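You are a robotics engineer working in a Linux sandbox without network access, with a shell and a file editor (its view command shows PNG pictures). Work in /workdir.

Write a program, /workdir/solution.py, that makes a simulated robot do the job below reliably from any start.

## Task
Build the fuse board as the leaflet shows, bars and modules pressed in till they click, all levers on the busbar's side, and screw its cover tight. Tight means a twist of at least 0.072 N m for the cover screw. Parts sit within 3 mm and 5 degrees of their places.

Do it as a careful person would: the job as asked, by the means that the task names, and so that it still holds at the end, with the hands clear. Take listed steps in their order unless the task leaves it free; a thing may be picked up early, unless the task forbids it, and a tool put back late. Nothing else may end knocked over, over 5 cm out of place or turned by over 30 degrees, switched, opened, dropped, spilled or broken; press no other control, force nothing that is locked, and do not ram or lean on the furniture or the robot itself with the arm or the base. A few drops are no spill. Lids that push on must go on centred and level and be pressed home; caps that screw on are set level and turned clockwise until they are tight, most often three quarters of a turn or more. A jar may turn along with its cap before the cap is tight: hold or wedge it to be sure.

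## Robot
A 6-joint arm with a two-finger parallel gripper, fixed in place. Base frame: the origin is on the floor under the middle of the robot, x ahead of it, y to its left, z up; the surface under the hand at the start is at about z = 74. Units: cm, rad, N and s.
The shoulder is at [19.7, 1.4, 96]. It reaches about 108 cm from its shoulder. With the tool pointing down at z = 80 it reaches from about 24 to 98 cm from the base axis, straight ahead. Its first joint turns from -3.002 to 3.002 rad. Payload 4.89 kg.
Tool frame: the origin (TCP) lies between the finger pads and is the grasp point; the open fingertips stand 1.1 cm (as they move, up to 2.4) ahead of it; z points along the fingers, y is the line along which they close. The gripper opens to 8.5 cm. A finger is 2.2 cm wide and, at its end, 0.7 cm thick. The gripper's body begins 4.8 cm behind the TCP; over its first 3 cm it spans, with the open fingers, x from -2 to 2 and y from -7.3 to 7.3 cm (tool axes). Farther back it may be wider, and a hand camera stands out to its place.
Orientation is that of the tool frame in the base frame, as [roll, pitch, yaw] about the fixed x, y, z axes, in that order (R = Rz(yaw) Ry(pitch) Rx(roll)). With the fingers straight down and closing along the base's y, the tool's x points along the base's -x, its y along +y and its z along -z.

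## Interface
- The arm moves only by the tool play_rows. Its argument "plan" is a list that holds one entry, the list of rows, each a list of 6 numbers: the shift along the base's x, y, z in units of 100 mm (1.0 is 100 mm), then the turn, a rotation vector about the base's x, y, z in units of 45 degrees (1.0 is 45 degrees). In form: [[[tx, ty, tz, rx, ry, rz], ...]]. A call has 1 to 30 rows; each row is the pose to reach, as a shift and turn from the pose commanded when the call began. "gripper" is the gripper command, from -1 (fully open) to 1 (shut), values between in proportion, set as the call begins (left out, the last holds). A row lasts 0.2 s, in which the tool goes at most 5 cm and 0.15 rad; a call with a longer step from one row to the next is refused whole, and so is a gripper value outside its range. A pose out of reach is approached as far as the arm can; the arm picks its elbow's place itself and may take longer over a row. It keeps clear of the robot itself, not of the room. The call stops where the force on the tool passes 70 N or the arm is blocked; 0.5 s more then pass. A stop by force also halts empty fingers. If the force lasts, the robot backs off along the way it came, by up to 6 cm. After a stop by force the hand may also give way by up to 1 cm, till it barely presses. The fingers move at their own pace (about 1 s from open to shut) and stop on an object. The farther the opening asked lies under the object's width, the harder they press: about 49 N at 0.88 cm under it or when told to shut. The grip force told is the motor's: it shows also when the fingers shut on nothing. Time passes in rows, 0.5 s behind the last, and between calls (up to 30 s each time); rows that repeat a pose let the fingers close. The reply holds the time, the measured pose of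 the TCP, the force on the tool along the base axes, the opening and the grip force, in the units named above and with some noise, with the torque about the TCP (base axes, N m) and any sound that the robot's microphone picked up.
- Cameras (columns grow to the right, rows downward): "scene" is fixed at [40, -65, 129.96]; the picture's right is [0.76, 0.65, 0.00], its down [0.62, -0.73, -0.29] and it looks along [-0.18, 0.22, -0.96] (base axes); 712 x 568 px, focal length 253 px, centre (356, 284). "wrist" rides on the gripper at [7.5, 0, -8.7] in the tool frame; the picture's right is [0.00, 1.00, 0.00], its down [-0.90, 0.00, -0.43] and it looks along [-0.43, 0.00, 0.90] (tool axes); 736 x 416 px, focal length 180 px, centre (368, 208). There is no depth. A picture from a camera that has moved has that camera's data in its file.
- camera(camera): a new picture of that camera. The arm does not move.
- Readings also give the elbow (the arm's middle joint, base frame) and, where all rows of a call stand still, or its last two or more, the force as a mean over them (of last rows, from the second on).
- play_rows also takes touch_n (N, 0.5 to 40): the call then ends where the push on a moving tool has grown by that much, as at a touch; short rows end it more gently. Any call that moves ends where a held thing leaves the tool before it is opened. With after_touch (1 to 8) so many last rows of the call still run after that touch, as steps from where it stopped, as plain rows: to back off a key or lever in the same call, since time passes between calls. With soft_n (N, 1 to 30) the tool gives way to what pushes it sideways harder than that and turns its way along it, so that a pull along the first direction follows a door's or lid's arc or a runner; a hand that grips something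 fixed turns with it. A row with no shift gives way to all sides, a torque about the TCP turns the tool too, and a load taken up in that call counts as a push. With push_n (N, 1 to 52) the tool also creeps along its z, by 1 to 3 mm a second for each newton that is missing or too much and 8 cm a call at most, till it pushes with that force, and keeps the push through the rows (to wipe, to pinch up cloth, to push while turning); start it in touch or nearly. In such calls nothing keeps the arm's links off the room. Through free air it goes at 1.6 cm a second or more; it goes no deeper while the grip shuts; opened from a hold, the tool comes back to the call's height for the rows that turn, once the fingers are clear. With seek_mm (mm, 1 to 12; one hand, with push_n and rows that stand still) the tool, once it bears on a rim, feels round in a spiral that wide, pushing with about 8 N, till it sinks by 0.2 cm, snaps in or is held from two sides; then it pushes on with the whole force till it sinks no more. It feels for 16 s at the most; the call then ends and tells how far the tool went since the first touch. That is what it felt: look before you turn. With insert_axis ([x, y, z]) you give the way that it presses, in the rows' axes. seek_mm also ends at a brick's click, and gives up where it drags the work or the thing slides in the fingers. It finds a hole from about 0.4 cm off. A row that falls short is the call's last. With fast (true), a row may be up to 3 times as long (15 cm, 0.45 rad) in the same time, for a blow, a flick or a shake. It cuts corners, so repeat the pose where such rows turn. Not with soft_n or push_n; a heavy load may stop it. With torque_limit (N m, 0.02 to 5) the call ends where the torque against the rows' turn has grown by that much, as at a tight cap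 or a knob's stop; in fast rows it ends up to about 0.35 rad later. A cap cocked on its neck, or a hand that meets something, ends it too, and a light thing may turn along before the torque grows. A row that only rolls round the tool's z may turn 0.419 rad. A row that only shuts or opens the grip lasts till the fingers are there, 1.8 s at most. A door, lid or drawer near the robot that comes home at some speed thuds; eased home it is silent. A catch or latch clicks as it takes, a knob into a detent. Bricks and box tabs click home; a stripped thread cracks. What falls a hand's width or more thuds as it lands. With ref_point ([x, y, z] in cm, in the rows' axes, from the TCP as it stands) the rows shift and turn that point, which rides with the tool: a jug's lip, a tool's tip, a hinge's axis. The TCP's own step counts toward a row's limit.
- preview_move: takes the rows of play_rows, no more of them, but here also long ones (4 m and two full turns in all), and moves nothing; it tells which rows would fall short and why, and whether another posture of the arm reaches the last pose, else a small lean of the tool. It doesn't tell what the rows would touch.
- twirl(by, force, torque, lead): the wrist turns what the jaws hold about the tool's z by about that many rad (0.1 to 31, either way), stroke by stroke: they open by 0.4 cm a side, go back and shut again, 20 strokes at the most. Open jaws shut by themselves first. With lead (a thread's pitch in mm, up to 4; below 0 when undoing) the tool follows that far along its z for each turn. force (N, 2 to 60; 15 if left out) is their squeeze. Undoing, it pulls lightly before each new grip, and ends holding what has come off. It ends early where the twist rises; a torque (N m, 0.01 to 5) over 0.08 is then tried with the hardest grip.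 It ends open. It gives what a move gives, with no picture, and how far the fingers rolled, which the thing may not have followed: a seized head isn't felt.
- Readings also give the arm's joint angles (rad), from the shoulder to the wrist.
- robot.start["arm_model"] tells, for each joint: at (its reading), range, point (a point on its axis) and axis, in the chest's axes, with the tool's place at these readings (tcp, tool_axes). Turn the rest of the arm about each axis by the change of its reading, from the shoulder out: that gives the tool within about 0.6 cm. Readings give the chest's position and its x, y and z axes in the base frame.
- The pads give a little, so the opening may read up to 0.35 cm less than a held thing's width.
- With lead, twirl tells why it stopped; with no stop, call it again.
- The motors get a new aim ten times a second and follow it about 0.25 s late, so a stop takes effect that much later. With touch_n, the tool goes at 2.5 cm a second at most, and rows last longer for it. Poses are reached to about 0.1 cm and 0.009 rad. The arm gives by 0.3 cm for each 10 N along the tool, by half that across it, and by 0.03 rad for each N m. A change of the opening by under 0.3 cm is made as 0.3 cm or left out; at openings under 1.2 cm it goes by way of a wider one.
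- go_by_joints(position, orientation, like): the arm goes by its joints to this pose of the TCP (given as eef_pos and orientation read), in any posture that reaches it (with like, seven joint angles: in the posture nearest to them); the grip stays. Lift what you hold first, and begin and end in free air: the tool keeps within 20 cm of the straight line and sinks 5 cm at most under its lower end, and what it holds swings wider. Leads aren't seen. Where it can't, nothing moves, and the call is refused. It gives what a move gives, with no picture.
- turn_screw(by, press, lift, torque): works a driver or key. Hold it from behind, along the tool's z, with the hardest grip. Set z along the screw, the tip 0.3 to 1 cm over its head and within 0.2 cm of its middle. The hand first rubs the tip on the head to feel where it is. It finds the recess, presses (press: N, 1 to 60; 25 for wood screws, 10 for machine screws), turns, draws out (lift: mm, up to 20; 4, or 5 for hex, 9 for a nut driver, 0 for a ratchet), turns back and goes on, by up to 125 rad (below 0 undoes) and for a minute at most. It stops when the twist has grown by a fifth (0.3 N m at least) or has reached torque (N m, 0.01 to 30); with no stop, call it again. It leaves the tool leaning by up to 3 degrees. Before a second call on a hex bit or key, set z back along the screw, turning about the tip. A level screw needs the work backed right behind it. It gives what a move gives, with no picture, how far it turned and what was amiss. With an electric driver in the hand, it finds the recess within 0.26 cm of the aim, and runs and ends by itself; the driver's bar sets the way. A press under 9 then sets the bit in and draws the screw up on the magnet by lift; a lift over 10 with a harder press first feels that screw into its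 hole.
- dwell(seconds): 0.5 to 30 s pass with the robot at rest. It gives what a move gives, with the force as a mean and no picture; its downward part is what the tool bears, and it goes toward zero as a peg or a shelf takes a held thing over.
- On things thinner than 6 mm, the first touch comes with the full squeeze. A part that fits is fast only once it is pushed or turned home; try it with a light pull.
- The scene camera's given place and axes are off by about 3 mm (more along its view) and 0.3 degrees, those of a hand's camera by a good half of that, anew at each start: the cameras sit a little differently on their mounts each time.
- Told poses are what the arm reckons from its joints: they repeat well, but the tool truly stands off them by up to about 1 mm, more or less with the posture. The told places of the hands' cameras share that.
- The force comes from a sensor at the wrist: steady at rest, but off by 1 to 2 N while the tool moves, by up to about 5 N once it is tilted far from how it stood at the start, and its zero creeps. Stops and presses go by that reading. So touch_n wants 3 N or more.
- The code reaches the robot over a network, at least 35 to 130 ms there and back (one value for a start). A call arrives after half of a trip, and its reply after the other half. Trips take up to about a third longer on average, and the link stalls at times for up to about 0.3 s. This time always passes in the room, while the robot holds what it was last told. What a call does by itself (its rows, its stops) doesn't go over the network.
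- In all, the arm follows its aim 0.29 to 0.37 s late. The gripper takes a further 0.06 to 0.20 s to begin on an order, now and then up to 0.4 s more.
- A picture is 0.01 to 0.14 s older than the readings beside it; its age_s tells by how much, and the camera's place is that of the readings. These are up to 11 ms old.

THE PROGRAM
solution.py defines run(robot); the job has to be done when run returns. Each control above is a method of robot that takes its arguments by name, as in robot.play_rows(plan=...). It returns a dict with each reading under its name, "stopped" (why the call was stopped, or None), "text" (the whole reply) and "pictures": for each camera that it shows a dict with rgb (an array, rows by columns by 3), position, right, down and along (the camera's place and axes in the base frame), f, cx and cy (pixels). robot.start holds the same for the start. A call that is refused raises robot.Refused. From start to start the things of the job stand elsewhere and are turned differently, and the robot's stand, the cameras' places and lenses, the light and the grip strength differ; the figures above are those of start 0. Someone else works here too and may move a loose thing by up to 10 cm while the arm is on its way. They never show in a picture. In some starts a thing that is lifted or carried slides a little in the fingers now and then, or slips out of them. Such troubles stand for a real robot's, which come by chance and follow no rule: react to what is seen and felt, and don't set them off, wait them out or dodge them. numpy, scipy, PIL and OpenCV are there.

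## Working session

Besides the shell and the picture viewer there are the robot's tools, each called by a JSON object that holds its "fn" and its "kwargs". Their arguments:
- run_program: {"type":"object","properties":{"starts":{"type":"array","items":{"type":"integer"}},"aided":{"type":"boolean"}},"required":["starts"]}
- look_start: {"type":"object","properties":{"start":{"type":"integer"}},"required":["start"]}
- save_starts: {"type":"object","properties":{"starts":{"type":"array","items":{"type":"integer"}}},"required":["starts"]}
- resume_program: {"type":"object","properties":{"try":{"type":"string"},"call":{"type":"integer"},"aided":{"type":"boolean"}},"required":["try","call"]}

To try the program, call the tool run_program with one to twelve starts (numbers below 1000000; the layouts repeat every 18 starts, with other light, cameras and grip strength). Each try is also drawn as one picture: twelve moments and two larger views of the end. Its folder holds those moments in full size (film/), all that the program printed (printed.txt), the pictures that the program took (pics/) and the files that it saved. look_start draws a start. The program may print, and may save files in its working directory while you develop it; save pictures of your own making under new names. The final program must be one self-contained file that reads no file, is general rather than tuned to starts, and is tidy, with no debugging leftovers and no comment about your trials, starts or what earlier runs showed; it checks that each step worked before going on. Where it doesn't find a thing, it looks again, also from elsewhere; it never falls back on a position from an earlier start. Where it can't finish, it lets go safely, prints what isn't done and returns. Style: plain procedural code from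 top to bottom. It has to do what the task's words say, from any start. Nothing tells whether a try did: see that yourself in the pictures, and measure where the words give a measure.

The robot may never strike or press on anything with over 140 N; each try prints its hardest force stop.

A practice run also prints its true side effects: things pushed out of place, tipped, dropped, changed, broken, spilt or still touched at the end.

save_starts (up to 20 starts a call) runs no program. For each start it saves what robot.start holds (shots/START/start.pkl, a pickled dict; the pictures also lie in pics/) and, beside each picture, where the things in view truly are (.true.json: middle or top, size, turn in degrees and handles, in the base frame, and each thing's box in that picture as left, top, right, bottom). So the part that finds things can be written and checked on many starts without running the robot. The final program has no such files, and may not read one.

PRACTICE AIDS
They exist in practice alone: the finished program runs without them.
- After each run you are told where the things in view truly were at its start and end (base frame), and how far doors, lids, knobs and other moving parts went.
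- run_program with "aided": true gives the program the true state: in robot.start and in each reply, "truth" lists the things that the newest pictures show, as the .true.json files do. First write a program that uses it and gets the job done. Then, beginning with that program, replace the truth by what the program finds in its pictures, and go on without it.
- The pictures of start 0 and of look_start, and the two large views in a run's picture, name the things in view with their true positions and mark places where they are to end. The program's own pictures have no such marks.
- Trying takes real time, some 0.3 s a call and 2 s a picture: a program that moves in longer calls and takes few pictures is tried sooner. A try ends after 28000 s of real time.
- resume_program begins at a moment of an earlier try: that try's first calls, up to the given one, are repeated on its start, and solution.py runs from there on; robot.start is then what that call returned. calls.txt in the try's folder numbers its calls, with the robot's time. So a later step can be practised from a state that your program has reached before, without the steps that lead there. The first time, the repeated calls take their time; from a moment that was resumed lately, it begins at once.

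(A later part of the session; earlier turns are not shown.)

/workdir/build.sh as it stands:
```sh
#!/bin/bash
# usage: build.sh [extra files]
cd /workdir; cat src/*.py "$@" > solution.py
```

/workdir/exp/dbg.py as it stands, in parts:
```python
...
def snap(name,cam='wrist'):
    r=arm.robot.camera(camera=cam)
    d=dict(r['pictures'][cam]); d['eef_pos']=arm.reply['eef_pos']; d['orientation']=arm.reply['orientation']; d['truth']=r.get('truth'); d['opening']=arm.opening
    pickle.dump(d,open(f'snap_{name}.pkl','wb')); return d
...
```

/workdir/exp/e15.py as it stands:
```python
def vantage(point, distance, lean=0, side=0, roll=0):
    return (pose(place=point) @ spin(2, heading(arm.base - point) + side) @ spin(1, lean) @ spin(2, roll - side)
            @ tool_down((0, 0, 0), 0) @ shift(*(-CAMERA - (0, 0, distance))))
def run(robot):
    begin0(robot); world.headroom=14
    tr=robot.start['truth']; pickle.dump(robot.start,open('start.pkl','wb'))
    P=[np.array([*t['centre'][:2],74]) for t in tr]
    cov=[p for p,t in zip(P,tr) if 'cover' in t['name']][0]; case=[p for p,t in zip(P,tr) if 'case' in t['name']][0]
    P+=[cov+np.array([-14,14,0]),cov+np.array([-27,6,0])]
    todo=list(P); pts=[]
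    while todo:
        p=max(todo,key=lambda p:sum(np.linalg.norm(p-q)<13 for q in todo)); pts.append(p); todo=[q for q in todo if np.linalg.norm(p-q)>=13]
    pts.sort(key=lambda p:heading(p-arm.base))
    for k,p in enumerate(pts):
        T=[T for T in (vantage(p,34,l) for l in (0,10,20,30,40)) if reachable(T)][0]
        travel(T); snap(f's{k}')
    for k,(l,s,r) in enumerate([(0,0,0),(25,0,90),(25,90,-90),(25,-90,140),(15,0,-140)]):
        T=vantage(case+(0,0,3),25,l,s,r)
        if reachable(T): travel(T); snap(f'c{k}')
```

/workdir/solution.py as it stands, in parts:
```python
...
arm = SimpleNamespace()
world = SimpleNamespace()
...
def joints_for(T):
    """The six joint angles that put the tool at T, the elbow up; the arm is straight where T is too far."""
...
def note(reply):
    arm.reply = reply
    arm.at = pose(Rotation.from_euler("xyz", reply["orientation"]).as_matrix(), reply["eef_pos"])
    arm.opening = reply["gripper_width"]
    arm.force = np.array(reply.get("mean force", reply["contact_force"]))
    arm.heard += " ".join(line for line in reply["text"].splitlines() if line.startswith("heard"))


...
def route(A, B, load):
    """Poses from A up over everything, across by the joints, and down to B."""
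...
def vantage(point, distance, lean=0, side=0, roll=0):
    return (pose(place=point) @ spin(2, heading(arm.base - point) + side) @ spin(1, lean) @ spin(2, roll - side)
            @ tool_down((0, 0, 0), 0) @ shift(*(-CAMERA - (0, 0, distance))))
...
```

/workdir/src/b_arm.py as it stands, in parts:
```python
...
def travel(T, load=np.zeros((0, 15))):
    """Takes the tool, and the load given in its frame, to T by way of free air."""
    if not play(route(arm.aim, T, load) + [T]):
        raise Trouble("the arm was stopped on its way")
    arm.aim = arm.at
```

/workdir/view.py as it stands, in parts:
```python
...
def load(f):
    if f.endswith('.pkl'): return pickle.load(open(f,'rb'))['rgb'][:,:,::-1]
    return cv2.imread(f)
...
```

{"fn": "run_program", "kwargs": {"starts": [18,19,20,21,22,23,24,25,26], "aided": true}}

```text
start 18: the program ran to its end; ended at 63 s after 29 calls; force stops 0; side effects: none; picture: runs/021_start18/film.png
truly, at the start (base frame, cm): fuse board case middle [63.1, -48.6, 77.7], turned 126.0 degrees; cable entry middle [54.0, -28.2, 75.7], turned -23.0 degrees; cable entry middle [68.0, -10.4, 75.7], turned 38.0 degrees; fuse board cover middle [85.8, -29.3, 75.3], turned -132.0 degrees; earth bar middle [20.3, -69.7, 74.6], turned 73.0 degrees; neutral bar middle [14.8, -64.8, 74.6], turned 39.0 degrees; busbar middle [45.0, -35.2, 75.3], turned -138.0 degrees; main switch middle [32.8, -51.8, 75.8], turned 105.0 degrees; earth leakage switch middle [32.7, -86.7, 75.8], turned -102.0 degrees; orange lever breaker middle [30.7, -67.8, 77.9], turned -133.0 degrees; orange lever breaker middle [43.0, -59.6, 77.9], turned -122.0 degrees; blue lever breaker middle [52.2, -62.1, 77.9], turned -132.0 degrees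; blue lever breaker middle [44.4, -71.5, 77.9], turned -148.0 degrees; green lever breaker middle [48.7, -84.2, 77.9], turned -166.0 degrees; green lever breaker middle [37.9, -63.2, 77.9], turned -145.0 degrees; blanking module middle [65.5, -23.0, 74.9], turned 29.0 degrees
truly, at the end (base frame, cm): fuse board case middle [63.1, -48.6, 77.7], turned 126.0 degrees; cable entry middle [54.0, -28.2, 75.7], turned -23.0 degrees; cable entry middle [68.0, -10.4, 75.7], turned 38.0 degrees; fuse board cover middle [85.8, -29.3, 75.3], turned -132.0 degrees; earth bar middle [20.3, -69.7, 74.6], turned 73.0 degrees; neutral bar middle [14.8, -64.8, 74.6], turned 39.0 degrees; busbar middle [45.0, -35.2, 75.3], turned -138.0 degrees; main switch middle [32.8, -51.8, 75.8], turned 105.0 degrees; earth leakage switch middle [32.7, -86.7, 75.8], turned -102.0 degrees; orange lever breaker middle [30.7, -67.8, 77.9], turned -133.0 degrees; orange lever breaker middle [43.0, -59.6, 77.9], turned -122.0 degrees; blue lever breaker middle [52.2, -62.1, 77.9], turned -132.0 degrees; blue lever breaker middle [44.4, -71.5, 77.9], turned -148.0 degrees; green lever breaker middle [48.7, -84.2, 77.9], turned -166.0 degrees; green lever breaker middle [37.9, -63.2, 77.9], turned -145.0 degrees; blanking module middle [65.5, -23.0, 74.9], turned 29.0 degrees

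start 19: the program ran to its end; ended at 75 s after 32 calls; force stops 0; side effects: none; picture: runs/021_start19/film.png
truly, at the start (base frame, cm): fuse board case middle [58.8, -36.4, 77.7], turned 145.0 degrees; cable entry middle [35.0, -38.7, 75.7], turned -136.0 degrees; cable entry middle [55.2, -12.2, 75.7], turned -150.0 degrees; fuse board cover middle [87.3, -13.1, 75.3], turned -135.0 degrees; earth bar middle [31.3, -51.2, 74.6], turned -152.0 degrees; neutral bar middle [39.8, -80.7, 74.6], turned -142.0 degrees; busbar middle [35.7, -26.0, 74.6], turned -124.0 degrees; main switch middle [38.8, -45.6, 77.9], turned -145.0 degrees; earth leakage switch middle [53.7, -72.1, 75.8], turned 77.0 degrees; orange lever breaker middle [29.3, -62.2, 77.9], turned -119.0 degrees; orange lever breaker middle [48.0, -54.1, 77.9], turned -135.0 degrees; blue lever breaker middle [40.4, -57.2, 77.9], turned -134.0 degrees; blue lever breaker middle [26.7, -68.4, 77.9], turned -147.0 degrees; green lever breaker middle [40.2, -63.5, 77.9], turned -121.0 degrees; green lever breaker middle [28.6, -41.7, 77.9], turned -132.0 degrees; blanking module middle [64.8, -10.6, 74.9], turned -136.0 degrees
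truly, at the end (base frame, cm): fuse board case middle [58.8, -36.4, 77.7], turned 145.0 degrees; cable entry middle [35.0, -38.7, 75.7], turned -136.0 degrees; cable entry middle [55.2, -12.2, 75.7], turned -150.0 degrees; fuse board cover middle [87.3, -13.1, 75.3], turned -135.0 degrees; earth bar middle [31.3, -51.2, 74.6], turned -152.0 degrees; neutral bar middle [39.8, -80.7, 74.6], turned -142.0 degrees; busbar middle [35.7, -26.0, 74.6], turned -124.0 degrees; main switch middle [38.8, -45.6, 77.9], turned -145.0 degrees; earth leakage switch middle [53.7, -72.1, 75.8], turned 77.0 degrees; orange lever breaker middle [29.3, -62.2, 77.9], turned -119.0 degrees; orange lever breaker middle [48.0, -54.1, 77.9], turned -135.0 degrees; blue lever breaker middle [40.4, -57.2, 77.9], turned -134.0 degrees; blue lever breaker middle [26.7, -68.4, 77.9], turned -147.0 degrees; green lever breaker middle [40.2, -63.5, 77.9], turned -121.0 degrees; green lever breaker middle [28.6, -41.7, 77.9], turned -132.0 degrees; blanking module middle [64.8, -10.6, 74.9], turned -136.0 degrees

start 20: the program ran to its end; ended at 71 s after 33 calls; force stops 0; side effects: none; picture: runs/021_start20/film.png
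truly, at the start (base frame, cm): fuse board case middle [63.9, -38.5, 77.7], turned -133.0 degrees; cable entry middle [34.4, -46.6, 75.7], turned 12.0 degrees; cable entry middle [51.2, -20.2, 75.7], turned 1.0 degrees; fuse board cover middle [96.1, -17.1, 75.3], turned 54.0 degrees; earth bar middle [17.1, -58.2, 74.6], turned 129.0 degrees; neutral bar middle [30.1, -58.3, 74.6], turned -112.0 degrees; busbar middle [51.2, -27.1, 75.3], turned -130.0 degrees; main switch middle [46.1, -52.7, 75.8], turned 174.0 degrees; earth leakage switch middle [56.2, -74.1, 75.8], turned 39.0 degrees; orange lever breaker middle [25.5, -63.8, 77.9], turned -139.0 degrees; orange lever breaker middle [54.6, -60.5, 77.9], turned -102.0 degrees; blue lever breaker middle [38.3, -54.4, 77.9], turned -137.0 degrees; blue lever breaker middle [37.7, -75.3, 77.9], turned -103.0 degrees; green lever breaker middle [44.1, -65.6, 77.9], turned -137.0 degrees; green lever breaker middle [40.1, -68.3, 77.9], turned -131.0 degrees; blanking module middle [63.8, -16.1, 74.9], turned -166.0 degrees
truly, at the end (base frame, cm): fuse board case middle [63.9, -38.5, 77.7], turned -133.0 degrees; cable entry middle [34.4, -46.6, 75.7], turned 12.0 degrees; cable entry middle [51.2, -20.2, 75.7], turned 1.0 degrees; fuse board cover middle [96.1, -17.1, 75.3], turned 54.0 degrees; earth bar middle [17.1, -58.2, 74.6], turned 129.0 degrees; neutral bar middle [30.1, -58.3, 74.6], turned -112.0 degrees; busbar middle [51.2, -27.1, 75.3], turned -130.0 degrees; main switch middle [46.1, -52.7, 75.8], turned 174.0 degrees; earth leakage switch middle [56.2, -74.1, 75.8], turned 39.0 degrees; orange lever breaker middle [25.5, -63.8, 77.9], turned -139.0 degrees; orange lever breaker middle [54.6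, -60.5, 77.9], turned -102.0 degrees; blue lever breaker middle [38.3, -54.4, 77.9], turned -137.0 degrees; blue lever breaker middle [37.7, -75.3, 77.9], turned -103.0 degrees; green lever breaker middle [44.1, -65.6, 77.9], turned -137.0 degrees; green lever breaker middle [40.1, -68.3, 77.9], turned -131.0 degrees; blanking module middle [63.8, -16.1, 74.9], turned -166.0 degrees

start 21: the program ran to its end; ended at 66 s after 33 calls; force stops 0; side effects: none; picture: runs/021_start21/film.png
truly, at the start (base frame, cm): fuse board case middle [68.4, -45.2, 77.7], turned -137.0 degrees; cable entry middle [73.1, -14.1, 75.7], turned -10.0 degrees; cable entry middle [66.3, -22.5, 75.7], turned 52.0 degrees; fuse board cover middle [98.5, -24.1, 75.3], turned -125.0 degrees; earth bar middle [34.4, -57.6, 74.6], turned 28.0 degrees; neutral bar middle [20.4, -73.9, 74.6], turned 75.0 degrees; busbar middle [45.5, -45.6, 74.6], turned -132.0 degrees; main switch middle [47.6, -55.1, 75.8], turned -127.0 degrees; earth leakage switch middle [33.7, -85.2, 75.8], turned -61.0 degrees; orange lever breaker middle [28.6, -66.5, 77.9], turned -133.0 degrees; orange lever breaker middle [71.5, -68.5, 77.9], turned -123.0 degrees; blue lever breaker middle [47.7, -74.3, 77.9], turned -155.0 degrees; blue lever breaker middle [38.8, -75.7, 77.9], turned -145.0 degrees; green lever breaker middle [65.1, -82.9, 77.9], turned -144.0 degrees; green lever breaker middle [39.0, -67.1, 77.9], turned -154.0 degrees; blanking module middle [84.0, -54.8, 74.9], turned 10.0 degrees
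truly, at the end (base frame, cm): fuse board case middle [68.4, -45.2, 77.7], turned -137.0 degrees; cable entry middle [73.1, -14.1, 75.7], turned -10.0 degrees; cable entry middle [66.3, -22.5, 75.7], turned 52.0 degrees; fuse board cover middle [98.5, -24.1, 75.3], turned -125.0 degrees; earth bar middle [34.4, -57.6, 74.6], turned 28.0 degrees; neutral bar middle [20.4, -73.9, 74.6], turned 75.0 degrees; busbar middle [45.5, -45.6, 74.6], turned -132.0 degrees; main switch middle [47.6, -55.1, 75.8], turned -127.0 degrees; earth leakage switch middle [33.7, -85.2, 75.8], turned -61.0 degrees; orange lever breaker middle [28.6, -66.5, 77.9], turned -133.0 degrees; orange lever breaker middle [71.5, -68.5, 77.9], turned -123.0 degrees; blue lever breaker middle [47.7, -74.3, 77.9], turned -155.0 degrees; blue lever breaker middle [38.8, -75.7, 77.9], turned -145.0 degrees; green lever breaker middle [65.1, -82.9, 77.9], turned -144.0 degrees; green lever breaker middle [39.0, -67.1, 77.9], turned -154.0 degrees; blanking module middle [84.0, -54.8, 74.9], turned 10.0 degrees

start 22: the program ran to its end; ended at 63 s after 29 calls; force stops 0; side effects: none; picture: runs/021_start22/film.png
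truly, at the start (base frame, cm): fuse board case middle [65.4, -38.3, 77.7], turned -134.0 degrees; cable entry middle [45.1, -35.2, 75.7], turned -117.0 degrees; cable entry middle [52.3, -23.3, 75.7], turned 178.0 degrees; fuse board cover middle [91.9, -19.6, 75.3], turned -138.0 degrees; earth bar middle [19.9, -64.3, 74.6], turned 5.0 degrees; neutral bar middle [55.7, -77.4, 74.6], turned -55.0 degrees; busbar middle [33.8, -48.7, 74.6], turned -159.0 degrees; main switch middle [52.5, -53.6, 77.9], turned 52.0 degrees; earth leakage switch middle [58.4, -67.5, 75.8], turned -57.0 degrees; orange lever breaker middle [29.8, -67.5, 77.9], turned -132.0 degrees; orange lever breaker middle [48.0, -58.6, 77.9], turned -134.0 degrees; blue lever breaker middle [41.2, -58.2, 77.9], turned -132.0 degrees; blue lever breaker middle [36.8, -76.9, 77.9], turned -101.0 degrees; green lever breaker middle [45.3, -67.8, 77.9], turned -140.0 degrees; green lever breaker middle [34.3, -63.4, 77.9], turned -131.0 degrees; blanking module middle [58.2, -17.7, 74.9], turned -130.0 degrees
truly, at the end (base frame, cm): fuse board case middle [65.4, -38.3, 77.7], turned -134.0 degrees; cable entry middle [45.1, -35.2, 75.7], turned -117.0 degrees; cable entry middle [52.3, -23.3, 75.7], turned 178.0 degrees; fuse board cover middle [91.9, -19.6, 75.3], turned -138.0 degrees; earth bar middle [19.9, -64.3, 74.6], turned 5.0 degrees; neutral bar middle [55.7, -77.4, 74.6], turned -55.0 degrees; busbar middle [33.8, -48.7, 74.6], turned -159.0 degrees; main switch middle [52.5, -53.6, 77.9], turned 52.0 degrees; earth leakage switch middle [58.4, -67.5, 75.8], turned -57.0 degrees; orange lever breaker middle [29.8, -67.5, 77.9], turned -132.0 degrees; orange lever breaker middle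 [48.0, -58.6, 77.9], turned -134.0 degrees; blue lever breaker middle [41.2, -58.2, 77.9], turned -132.0 degrees; blue lever breaker middle [36.8, -76.9, 77.9], turned -101.0 degrees; green lever breaker middle [45.3, -67.8, 77.9], turned -140.0 degrees; green lever breaker middle [34.3, -63.4, 77.9], turned -131.0 degrees; blanking module middle [58.2, -17.7, 74.9], turned -130.0 degrees

start 23: the program crashed; ended at 1 s after 1 calls; force stops 0; side effects: none; picture: runs/021_start23/film.png
truly, at the start (base frame, cm): fuse board case middle [49.4, -51.2, 77.7], turned -135.0 degrees; cable entry middle [29.1, -62.4, 75.7], turned 167.0 degrees; cable entry middle [78.5, -8.6, 75.7], turned 147.0 degrees; fuse board cover middle [84.2, -29.0, 75.3], turned 36.0 degrees; earth bar middle [36.4, -81.3, 74.6], turned -38.0 degrees; neutral bar middle [24.4, -56.7, 74.6], turned 86.0 degrees; busbar middle [38.0, -40.8, 74.6], turned -144.0 degrees; main switch middle [8.5, -79.9, 75.8], turned 14.0 degrees; earth leakage switch middle [17.6, -91.2, 75.8], turned 177.0 degrees; orange lever breaker middle [18.3, -78.4, 77.9], turned -124.0 degrees; orange lever breaker middle [42.9, -73.1, 77.9], turned -163.0 degrees; blue lever breaker middle [26.2, -67.7, 77.9], turned -135.0 degrees; blue lever breaker middle [30.8, -96.2, 77.9], turned -111.0 degrees; green lever breaker middle [34.9, -90.9, 77.9], turned -111.0 degrees; green lever breaker middle [14.9, -65.6, 77.9], turned -124.0 degrees; blanking module middle [54.1, -25.5, 74.9], turned 33.0 degrees
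truly, at the end (base frame, cm): fuse board case middle [49.4, -51.2, 77.7], turned -135.0 degrees; cable entry middle [29.1, -62.4, 75.7], turned 167.0 degrees; cable entry middle [78.5, -8.6, 75.7], turned 147.0 degrees; fuse board cover middle [84.2, -29.0, 75.3], turned 36.0 degrees; earth bar middle [36.4, -81.3, 74.6], turned -38.0 degrees; neutral bar middle [24.4, -56.7, 74.6], turned 86.0 degrees; busbar middle [38.0, -40.8, 74.6], turned -144.0 degrees; main switch middle [8.5, -79.9, 75.8], turned 14.0 degrees; earth leakage switch middle [17.6, -91.2, 75.8], turned 177.0 degrees; orange lever breaker middle [18.3, -78.4, 77.9], turned -124.0 degrees; orange lever breaker middle [42.9, -73.1, 77.9], turned -163.0 degrees; blue lever breaker middle [26.2, -67.7, 77.9], turned -135.0 degrees; blue lever breaker middle [30.8, -96.2, 77.9], turned -111.0 degrees; green lever breaker middle [34.9, -90.9, 77.9], turned -111.0 degrees; green lever breaker middle [14.9, -65.6, 77.9], turned -124.0 degrees; blanking module middle [54.1, -25.5, 74.9], turned 33.0 degrees
Traceback (most recent call last):
  File "solution.py", line 319, in run
    travel(T); snap(f's{k}')
    ~~~~~~^^^
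  File "solution.py", line 277, in travel
    raise Trouble("the arm was stopped on its way")
<run_path>.Trouble: the arm was stopped on its way

start 24: the program ran to its end; ended at 73 s after 31 calls; force stops 0; side effects: none; picture: runs/021_start24/film.png
truly, at the start (base frame, cm): fuse board case middle [55.9, -52.0, 77.7], turned -141.0 degrees; cable entry middle [50.9, -30.0, 75.7], turned 73.0 degrees; cable entry middle [60.7, -28.5, 75.7], turned 101.0 degrees; fuse board cover middle [88.1, -27.5, 75.3], turned 157.0 degrees; earth bar middle [29.2, -51.8, 74.6], turned -15.0 degrees; neutral bar middle [16.6, -67.0, 74.6], turned 179.0 degrees; busbar middle [40.4, -42.2, 74.6], turned -118.0 degrees; main switch middle [34.4, -60.5, 77.9], turned -133.0 degrees; earth leakage switch middle [17.3, -86.0, 75.8], turned 4.0 degrees; orange lever breaker middle [20.7, -58.5, 77.9], turned -162.0 degrees; orange lever breaker middle [47.3, -70.3, 77.9], turned -131.0 degrees; blue lever breaker middle [29.7, -65.2, 77.9], turned -126.0 degrees; blue lever breaker middle [40.9, -79.0, 77.9], turned -136.0 degrees; green lever breaker middle [39.5, -88.7, 77.9], turned -140.0 degrees; green lever breaker middle [27.6, -78.6, 77.9], turned -126.0 degrees; blanking module middle [55.3, -19.7, 74.9], turned 117.0 degrees
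truly, at the end (base frame, cm): fuse board case middle [55.9, -52.0, 77.7], turned -141.0 degrees; cable entry middle [50.9, -30.0, 75.7], turned 73.0 degrees; cable entry middle [60.7, -28.5, 75.7], turned 101.0 degrees; fuse board cover middle [88.1, -27.5, 75.3], turned 157.0 degrees; earth bar middle [29.2, -51.8, 74.6], turned -15.0 degrees; neutral bar middle [16.6, -67.0, 74.6], turned 179.0 degrees; busbar middle [40.4, -42.2, 74.6], turned -118.0 degrees; main switch middle [34.4, -60.5, 77.9], turned -133.0 degrees; earth leakage switch middle [17.3, -86.0, 75.8], turned 4.0 degrees; orange lever breaker middle [20.7, -58.5, 77.9], turned -162.0 degrees; orange lever breaker middle [47.3, -70.3, 77.9], turned -131.0 degrees; blue lever breaker middle [29.7, -65.2, 77.9], turned -126.0 degrees; blue lever breaker middle [40.9, -79.0, 77.9], turned -136.0 degrees; green lever breaker middle [39.5, -88.7, 77.9], turned -140.0 degrees; green lever breaker middle [27.6, -78.6, 77.9], turned -126.0 degrees; blanking module middle [55.3, -19.7, 74.9], turned 117.0 degrees

start 25: the program ran to its end; ended at 76 s after 32 calls; force stops 0; side effects: none; picture: runs/021_start25/film.png
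truly, at the start (base frame, cm): fuse board case middle [57.8, -34.9, 77.7], turned -143.0 degrees; cable entry middle [63.7, -8.5, 75.7], turned -113.0 degrees; cable entry middle [50.7, -13.2, 75.7], turned 140.0 degrees; fuse board cover middle [89.2, -7.9, 75.3], turned 38.0 degrees; earth bar middle [27.3, -44.6, 74.6], turned -48.0 degrees; neutral bar middle [13.1, -54.6, 74.6], turned -170.0 degrees; busbar middle [40.2, -24.6, 74.6], turned 50.0 degrees; main switch middle [32.5, -39.8, 77.9], turned -148.0 degrees; earth leakage switch middle [23.8, -71.1, 75.8], turned 88.0 degrees; orange lever breaker middle [27.4, -57.4, 77.9], turned -133.0 degrees; orange lever breaker middle [42.0, -47.5, 77.9], turned -117.0 degrees; blue lever breaker middle [37.3, -49.9, 77.9], turned -127.0 degrees; blue lever breaker middle [49.5, -67.6, 77.9], turned -148.0 degrees; green lever breaker middle [34.8, -67.6, 77.9], turned -103.0 degrees; green lever breaker middle [36.0, -59.4, 77.9], turned -145.0 degrees; blanking module middle [56.5, -5.5, 74.9], turned -2.0 degrees
truly, at the end (base frame, cm): fuse board case middle [57.8, -34.9, 77.7], turned -143.0 degrees; cable entry middle [63.7, -8.5, 75.7], turned -113.0 degrees; cable entry middle [50.7, -13.2, 75.7], turned 140.0 degrees; fuse board cover middle [89.2, -7.9, 75.3], turned 38.0 degrees; earth bar middle [27.3, -44.6, 74.6], turned -48.0 degrees; neutral bar middle [13.1, -54.6, 74.6], turned -170.0 degrees; busbar middle [40.2, -24.6, 74.6], turned 50.0 degrees; main switch middle [32.5, -39.8, 77.9], turned -148.0 degrees; earth leakage switch middle [23.8, -71.1, 75.8], turned 88.0 degrees; orange lever breaker middle [27.4, -57.4, 77.9], turned -133.0 degrees; orange lever breaker middle [42.0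, -47.5, 77.9], turned -117.0 degrees; blue lever breaker middle [37.3, -49.9, 77.9], turned -127.0 degrees; blue lever breaker middle [49.5, -67.6, 77.9], turned -148.0 degrees; green lever breaker middle [34.8, -67.6, 77.9], turned -103.0 degrees; green lever breaker middle [36.0, -59.4, 77.9], turned -145.0 degrees; blanking module middle [56.5, -5.5, 74.9], turned -2.0 degrees

start 26: the program ran to its end; ended at 66 s after 29 calls; force stops 0; side effects: none; picture: runs/021_start26/film.png
truly, at the start (base frame, cm): fuse board case middle [57.7, -45.4, 77.7], turned -138.0 degrees; cable entry middle [65.3, -19.1, 75.7], turned -123.0 degrees; cable entry middle [69.1, -9.2, 75.7], turned -122.0 degrees; fuse board cover middle [95.1, -20.3, 75.3], turned 125.0 degrees; earth bar middle [21.2, -56.7, 74.6], turned -76.0 degrees; neutral bar middle [36.5, -39.9, 74.6], turned 137.0 degrees; busbar middle [46.7, -34.0, 75.3], turned -124.0 degrees; main switch middle [29.5, -49.5, 75.8], turned -110.0 degrees; earth leakage switch middle [19.7, -71.0, 75.8], turned -130.0 degrees; orange lever breaker middle [28.0, -67.4, 77.9], turned -153.0 degrees; orange lever breaker middle [42.3, -57.2, 77.9], turned -132.0 degrees; blue lever breaker middle [41.5, -66.1, 77.9], turned -135.0 degrees; blue lever breaker middle [43.2, -83.7, 77.9], turned -131.0 degrees; green lever breaker middle [41.9, -74.5, 77.9], turned -157.0 degrees; green lever breaker middle [30.8, -63.1, 77.9], turned -135.0 degrees; blanking module middle [81.5, -32.2, 74.9], turned -31.0 degrees
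truly, at the end (base frame, cm): fuse board case middle [57.7, -45.4, 77.7], turned -138.0 degrees; cable entry middle [65.3, -19.1, 75.7], turned -123.0 degrees; cable entry middle [69.1, -9.2, 75.7], turned -122.0 degrees; fuse board cover middle [95.1, -20.3, 75.3], turned 125.0 degrees; earth bar middle [21.2, -56.7, 74.6], turned -76.0 degrees; neutral bar middle [36.5, -39.9, 74.6], turned 137.0 degrees; busbar middle [46.7, -34.0, 75.3], turned -124.0 degrees; main switch middle [29.5, -49.5, 75.8], turned -110.0 degrees; earth leakage switch middle [19.7, -71.0, 75.8], turned -130.0 degrees; orange lever breaker middle [28.0, -67.4, 77.9], turned -153.0 degrees; orange lever breaker middle [42.3, -57.2, 77.9], turned -132.0 degrees; blue lever breaker middle [41.5, -66.1, 77.9], turned -135.0 degrees; blue lever breaker middle [43.2, -83.7, 77.9], turned -131.0 degrees; green lever breaker middle [41.9, -74.5, 77.9], turned -157.0 degrees; green lever breaker middle [30.8, -63.1, 77.9], turned -135.0 degrees; blanking module middle [81.5, -32.2, 74.9], turned -31.0 degrees
```

```bash
cd /workdir; cat runs/021_start23/calls.txt; cat > /tmp/a.py <<'E'
import sys,pickle; sys.path.insert(0,'/workdir')
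from solution import *
d=pickle.load(open('runs/021_start23/start.pkl','rb'))
arm.heard='';arm.base=np.array([6,0,96.]); note(d); arm.aim=arm.at; world.bench=74; world.headroom=14
print(d['eef_pos'],d['joint angles'],joints_for(arm.at))
T=vantage(np.array([14.9,-65.6,74]),34)
for P in route(arm.at,T,np.zeros((0,15)))[::3]: print(P[:3,3].round(1),joints_for(P).round(2))
for k in range(18):
    d=pickle.load(open(f'shots/{k}/start.pkl','rb')); note(d); print(k,np.round(d['joint angles'],2),joints_for(arm.at).round(2))
E
python3 /tmp/a.py
```

```text
1 1.2 s play_rows
[-2.67, -59.24, 106.58] [-1.941, 0.23, 0.0, 1.51, 1.74, 1.571, -1.941] [-1.94175565  0.23085016  1.50878415  1.73908189  1.57101094 -1.94134825]
[ -2.7 -59.2 106.6] [-1.94  0.23  1.51  1.74  1.57 -1.94]
[ -0.2 -62.  105.7] [-1.89  0.29  1.45  1.74  1.57 -1.65]
[  2.5 -64.6 104.7] [-1.83  0.35  1.39  1.75  1.57 -1.36]
[  5.4 -67.1 103.6] [-1.78  0.42  1.34  1.75  1.57 -1.06]
[  8.7 -69.3 102.3] [-1.73  0.48  1.28  1.76  1.57 -0.77]
[ 12.2 -71.3 100.9] [-1.67  0.54  1.22  1.76  1.57 -0.48]
[ 15.9 -73.   99.3] [-1.62  0.6   1.16  1.77  1.57 -0.18]
0 [-1.47  0.15  0.    1.79  1.94  1.57 -1.47] [-1.47  0.15  1.79  1.94  1.57 -1.47]
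1 [-1.81  0.01  0.    1.8   1.82  1.57 -1.8 ] [-1.81  0.01  1.8   1.82  1.57 -1.8 ]
2 [-0.46 -0.04  0.    1.96  1.92  1.57 -0.46] [-0.45 -0.04  1.97  1.93  1.57 -0.46]
3 [-1.8   0.14  0.    1.78  1.92  1.57 -1.8 ] [-1.8   0.14  1.78  1.92  1.57 -1.8 ]
4 [-0.68  0.21  0.    1.62  1.83  1.57 -0.68] [-0.68  0.21  1.62  1.83  1.57 -0.68]
5 [-0.61 -0.05  0.    1.94  1.89  1.57 -0.61] [-0.6  -0.05  1.94  1.89  1.57 -0.61]
6 [-0.92  0.18  0.    1.55  1.72  1.57 -0.92] [-0.92  0.17  1.55  1.72  1.57 -0.92]
7 [-1.33 -0.09  0.    1.91  1.82  1.57 -1.33] [-1.33 -0.09  1.91  1.82  1.57 -1.33]
8 [-1.42 -0.11  0.    1.99  1.88  1.57 -1.42] [-1.42 -0.11  1.99  1.88  1.57 -1.42]
9 [-1.18  0.16  0.    1.77  1.93  1.57 -1.18] [-1.18  0.16  1.77  1.93  1.57 -1.18]
10 [-1.61 -0.2   0.    2.06  1.86  1.57 -1.61] [-1.61 -0.2   2.06  1.86  1.57 -1.61]
11 [-0.11 -0.08  0.    1.82  1.74  1.57 -0.11] [-0.11 -0.08  1.82  1.74  1.57 -0.11]
12 [-1.19 -0.18  0.    2.14  1.96  1.57 -1.19] [-1.19 -0.17  2.14  1.96  1.57 -1.19]
13 [-0.53  0.22  0.    1.66  1.88  1.57 -0.53] [-0.53  0.22  1.67  1.89  1.57 -0.53]
14 [-1.32 -0.25  0.    2.08  1.83  1.57 -1.32] [-1.32 -0.25  2.08  1.83  1.57 -1.32]
15 [-1.05 -0.01  0.    1.78  1.77  1.57 -1.05] [-1.05 -0.01  1.78  1.77  1.57 -1.05]
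16 [-0.69 -0.22  0.    1.98  1.76  1.57 -0.69] [-0.69 -0.22  1.98  1.76  1.57 -0.69]
17 [-1.87  0.16  0.    1.7   1.87  1.57 -1.87] [-1.87  0.16  1.7   1.87  1.57 -1.87]
```

```bash
cd /workdir; sed -i 's/raise Trouble("the arm was stopped on its way")/raise Trouble("the arm was stopped on its way: " + str(arm.reply["stopped"] or "out of reach"))/' src/b_arm.py; python3 - <<'E'
s=open('exp/e15.py').read()
s=s.replace("        travel(T); snap(f's{k}')","        try: travel(T)\n        except Trouble: print(arm.reply['text']); travel(T)\n        snap(f's{k}')")
open('exp/e15.py','w').write(s)
E
./build.sh exp/dbg.py exp/e15.py
```

```text
(no output)
```

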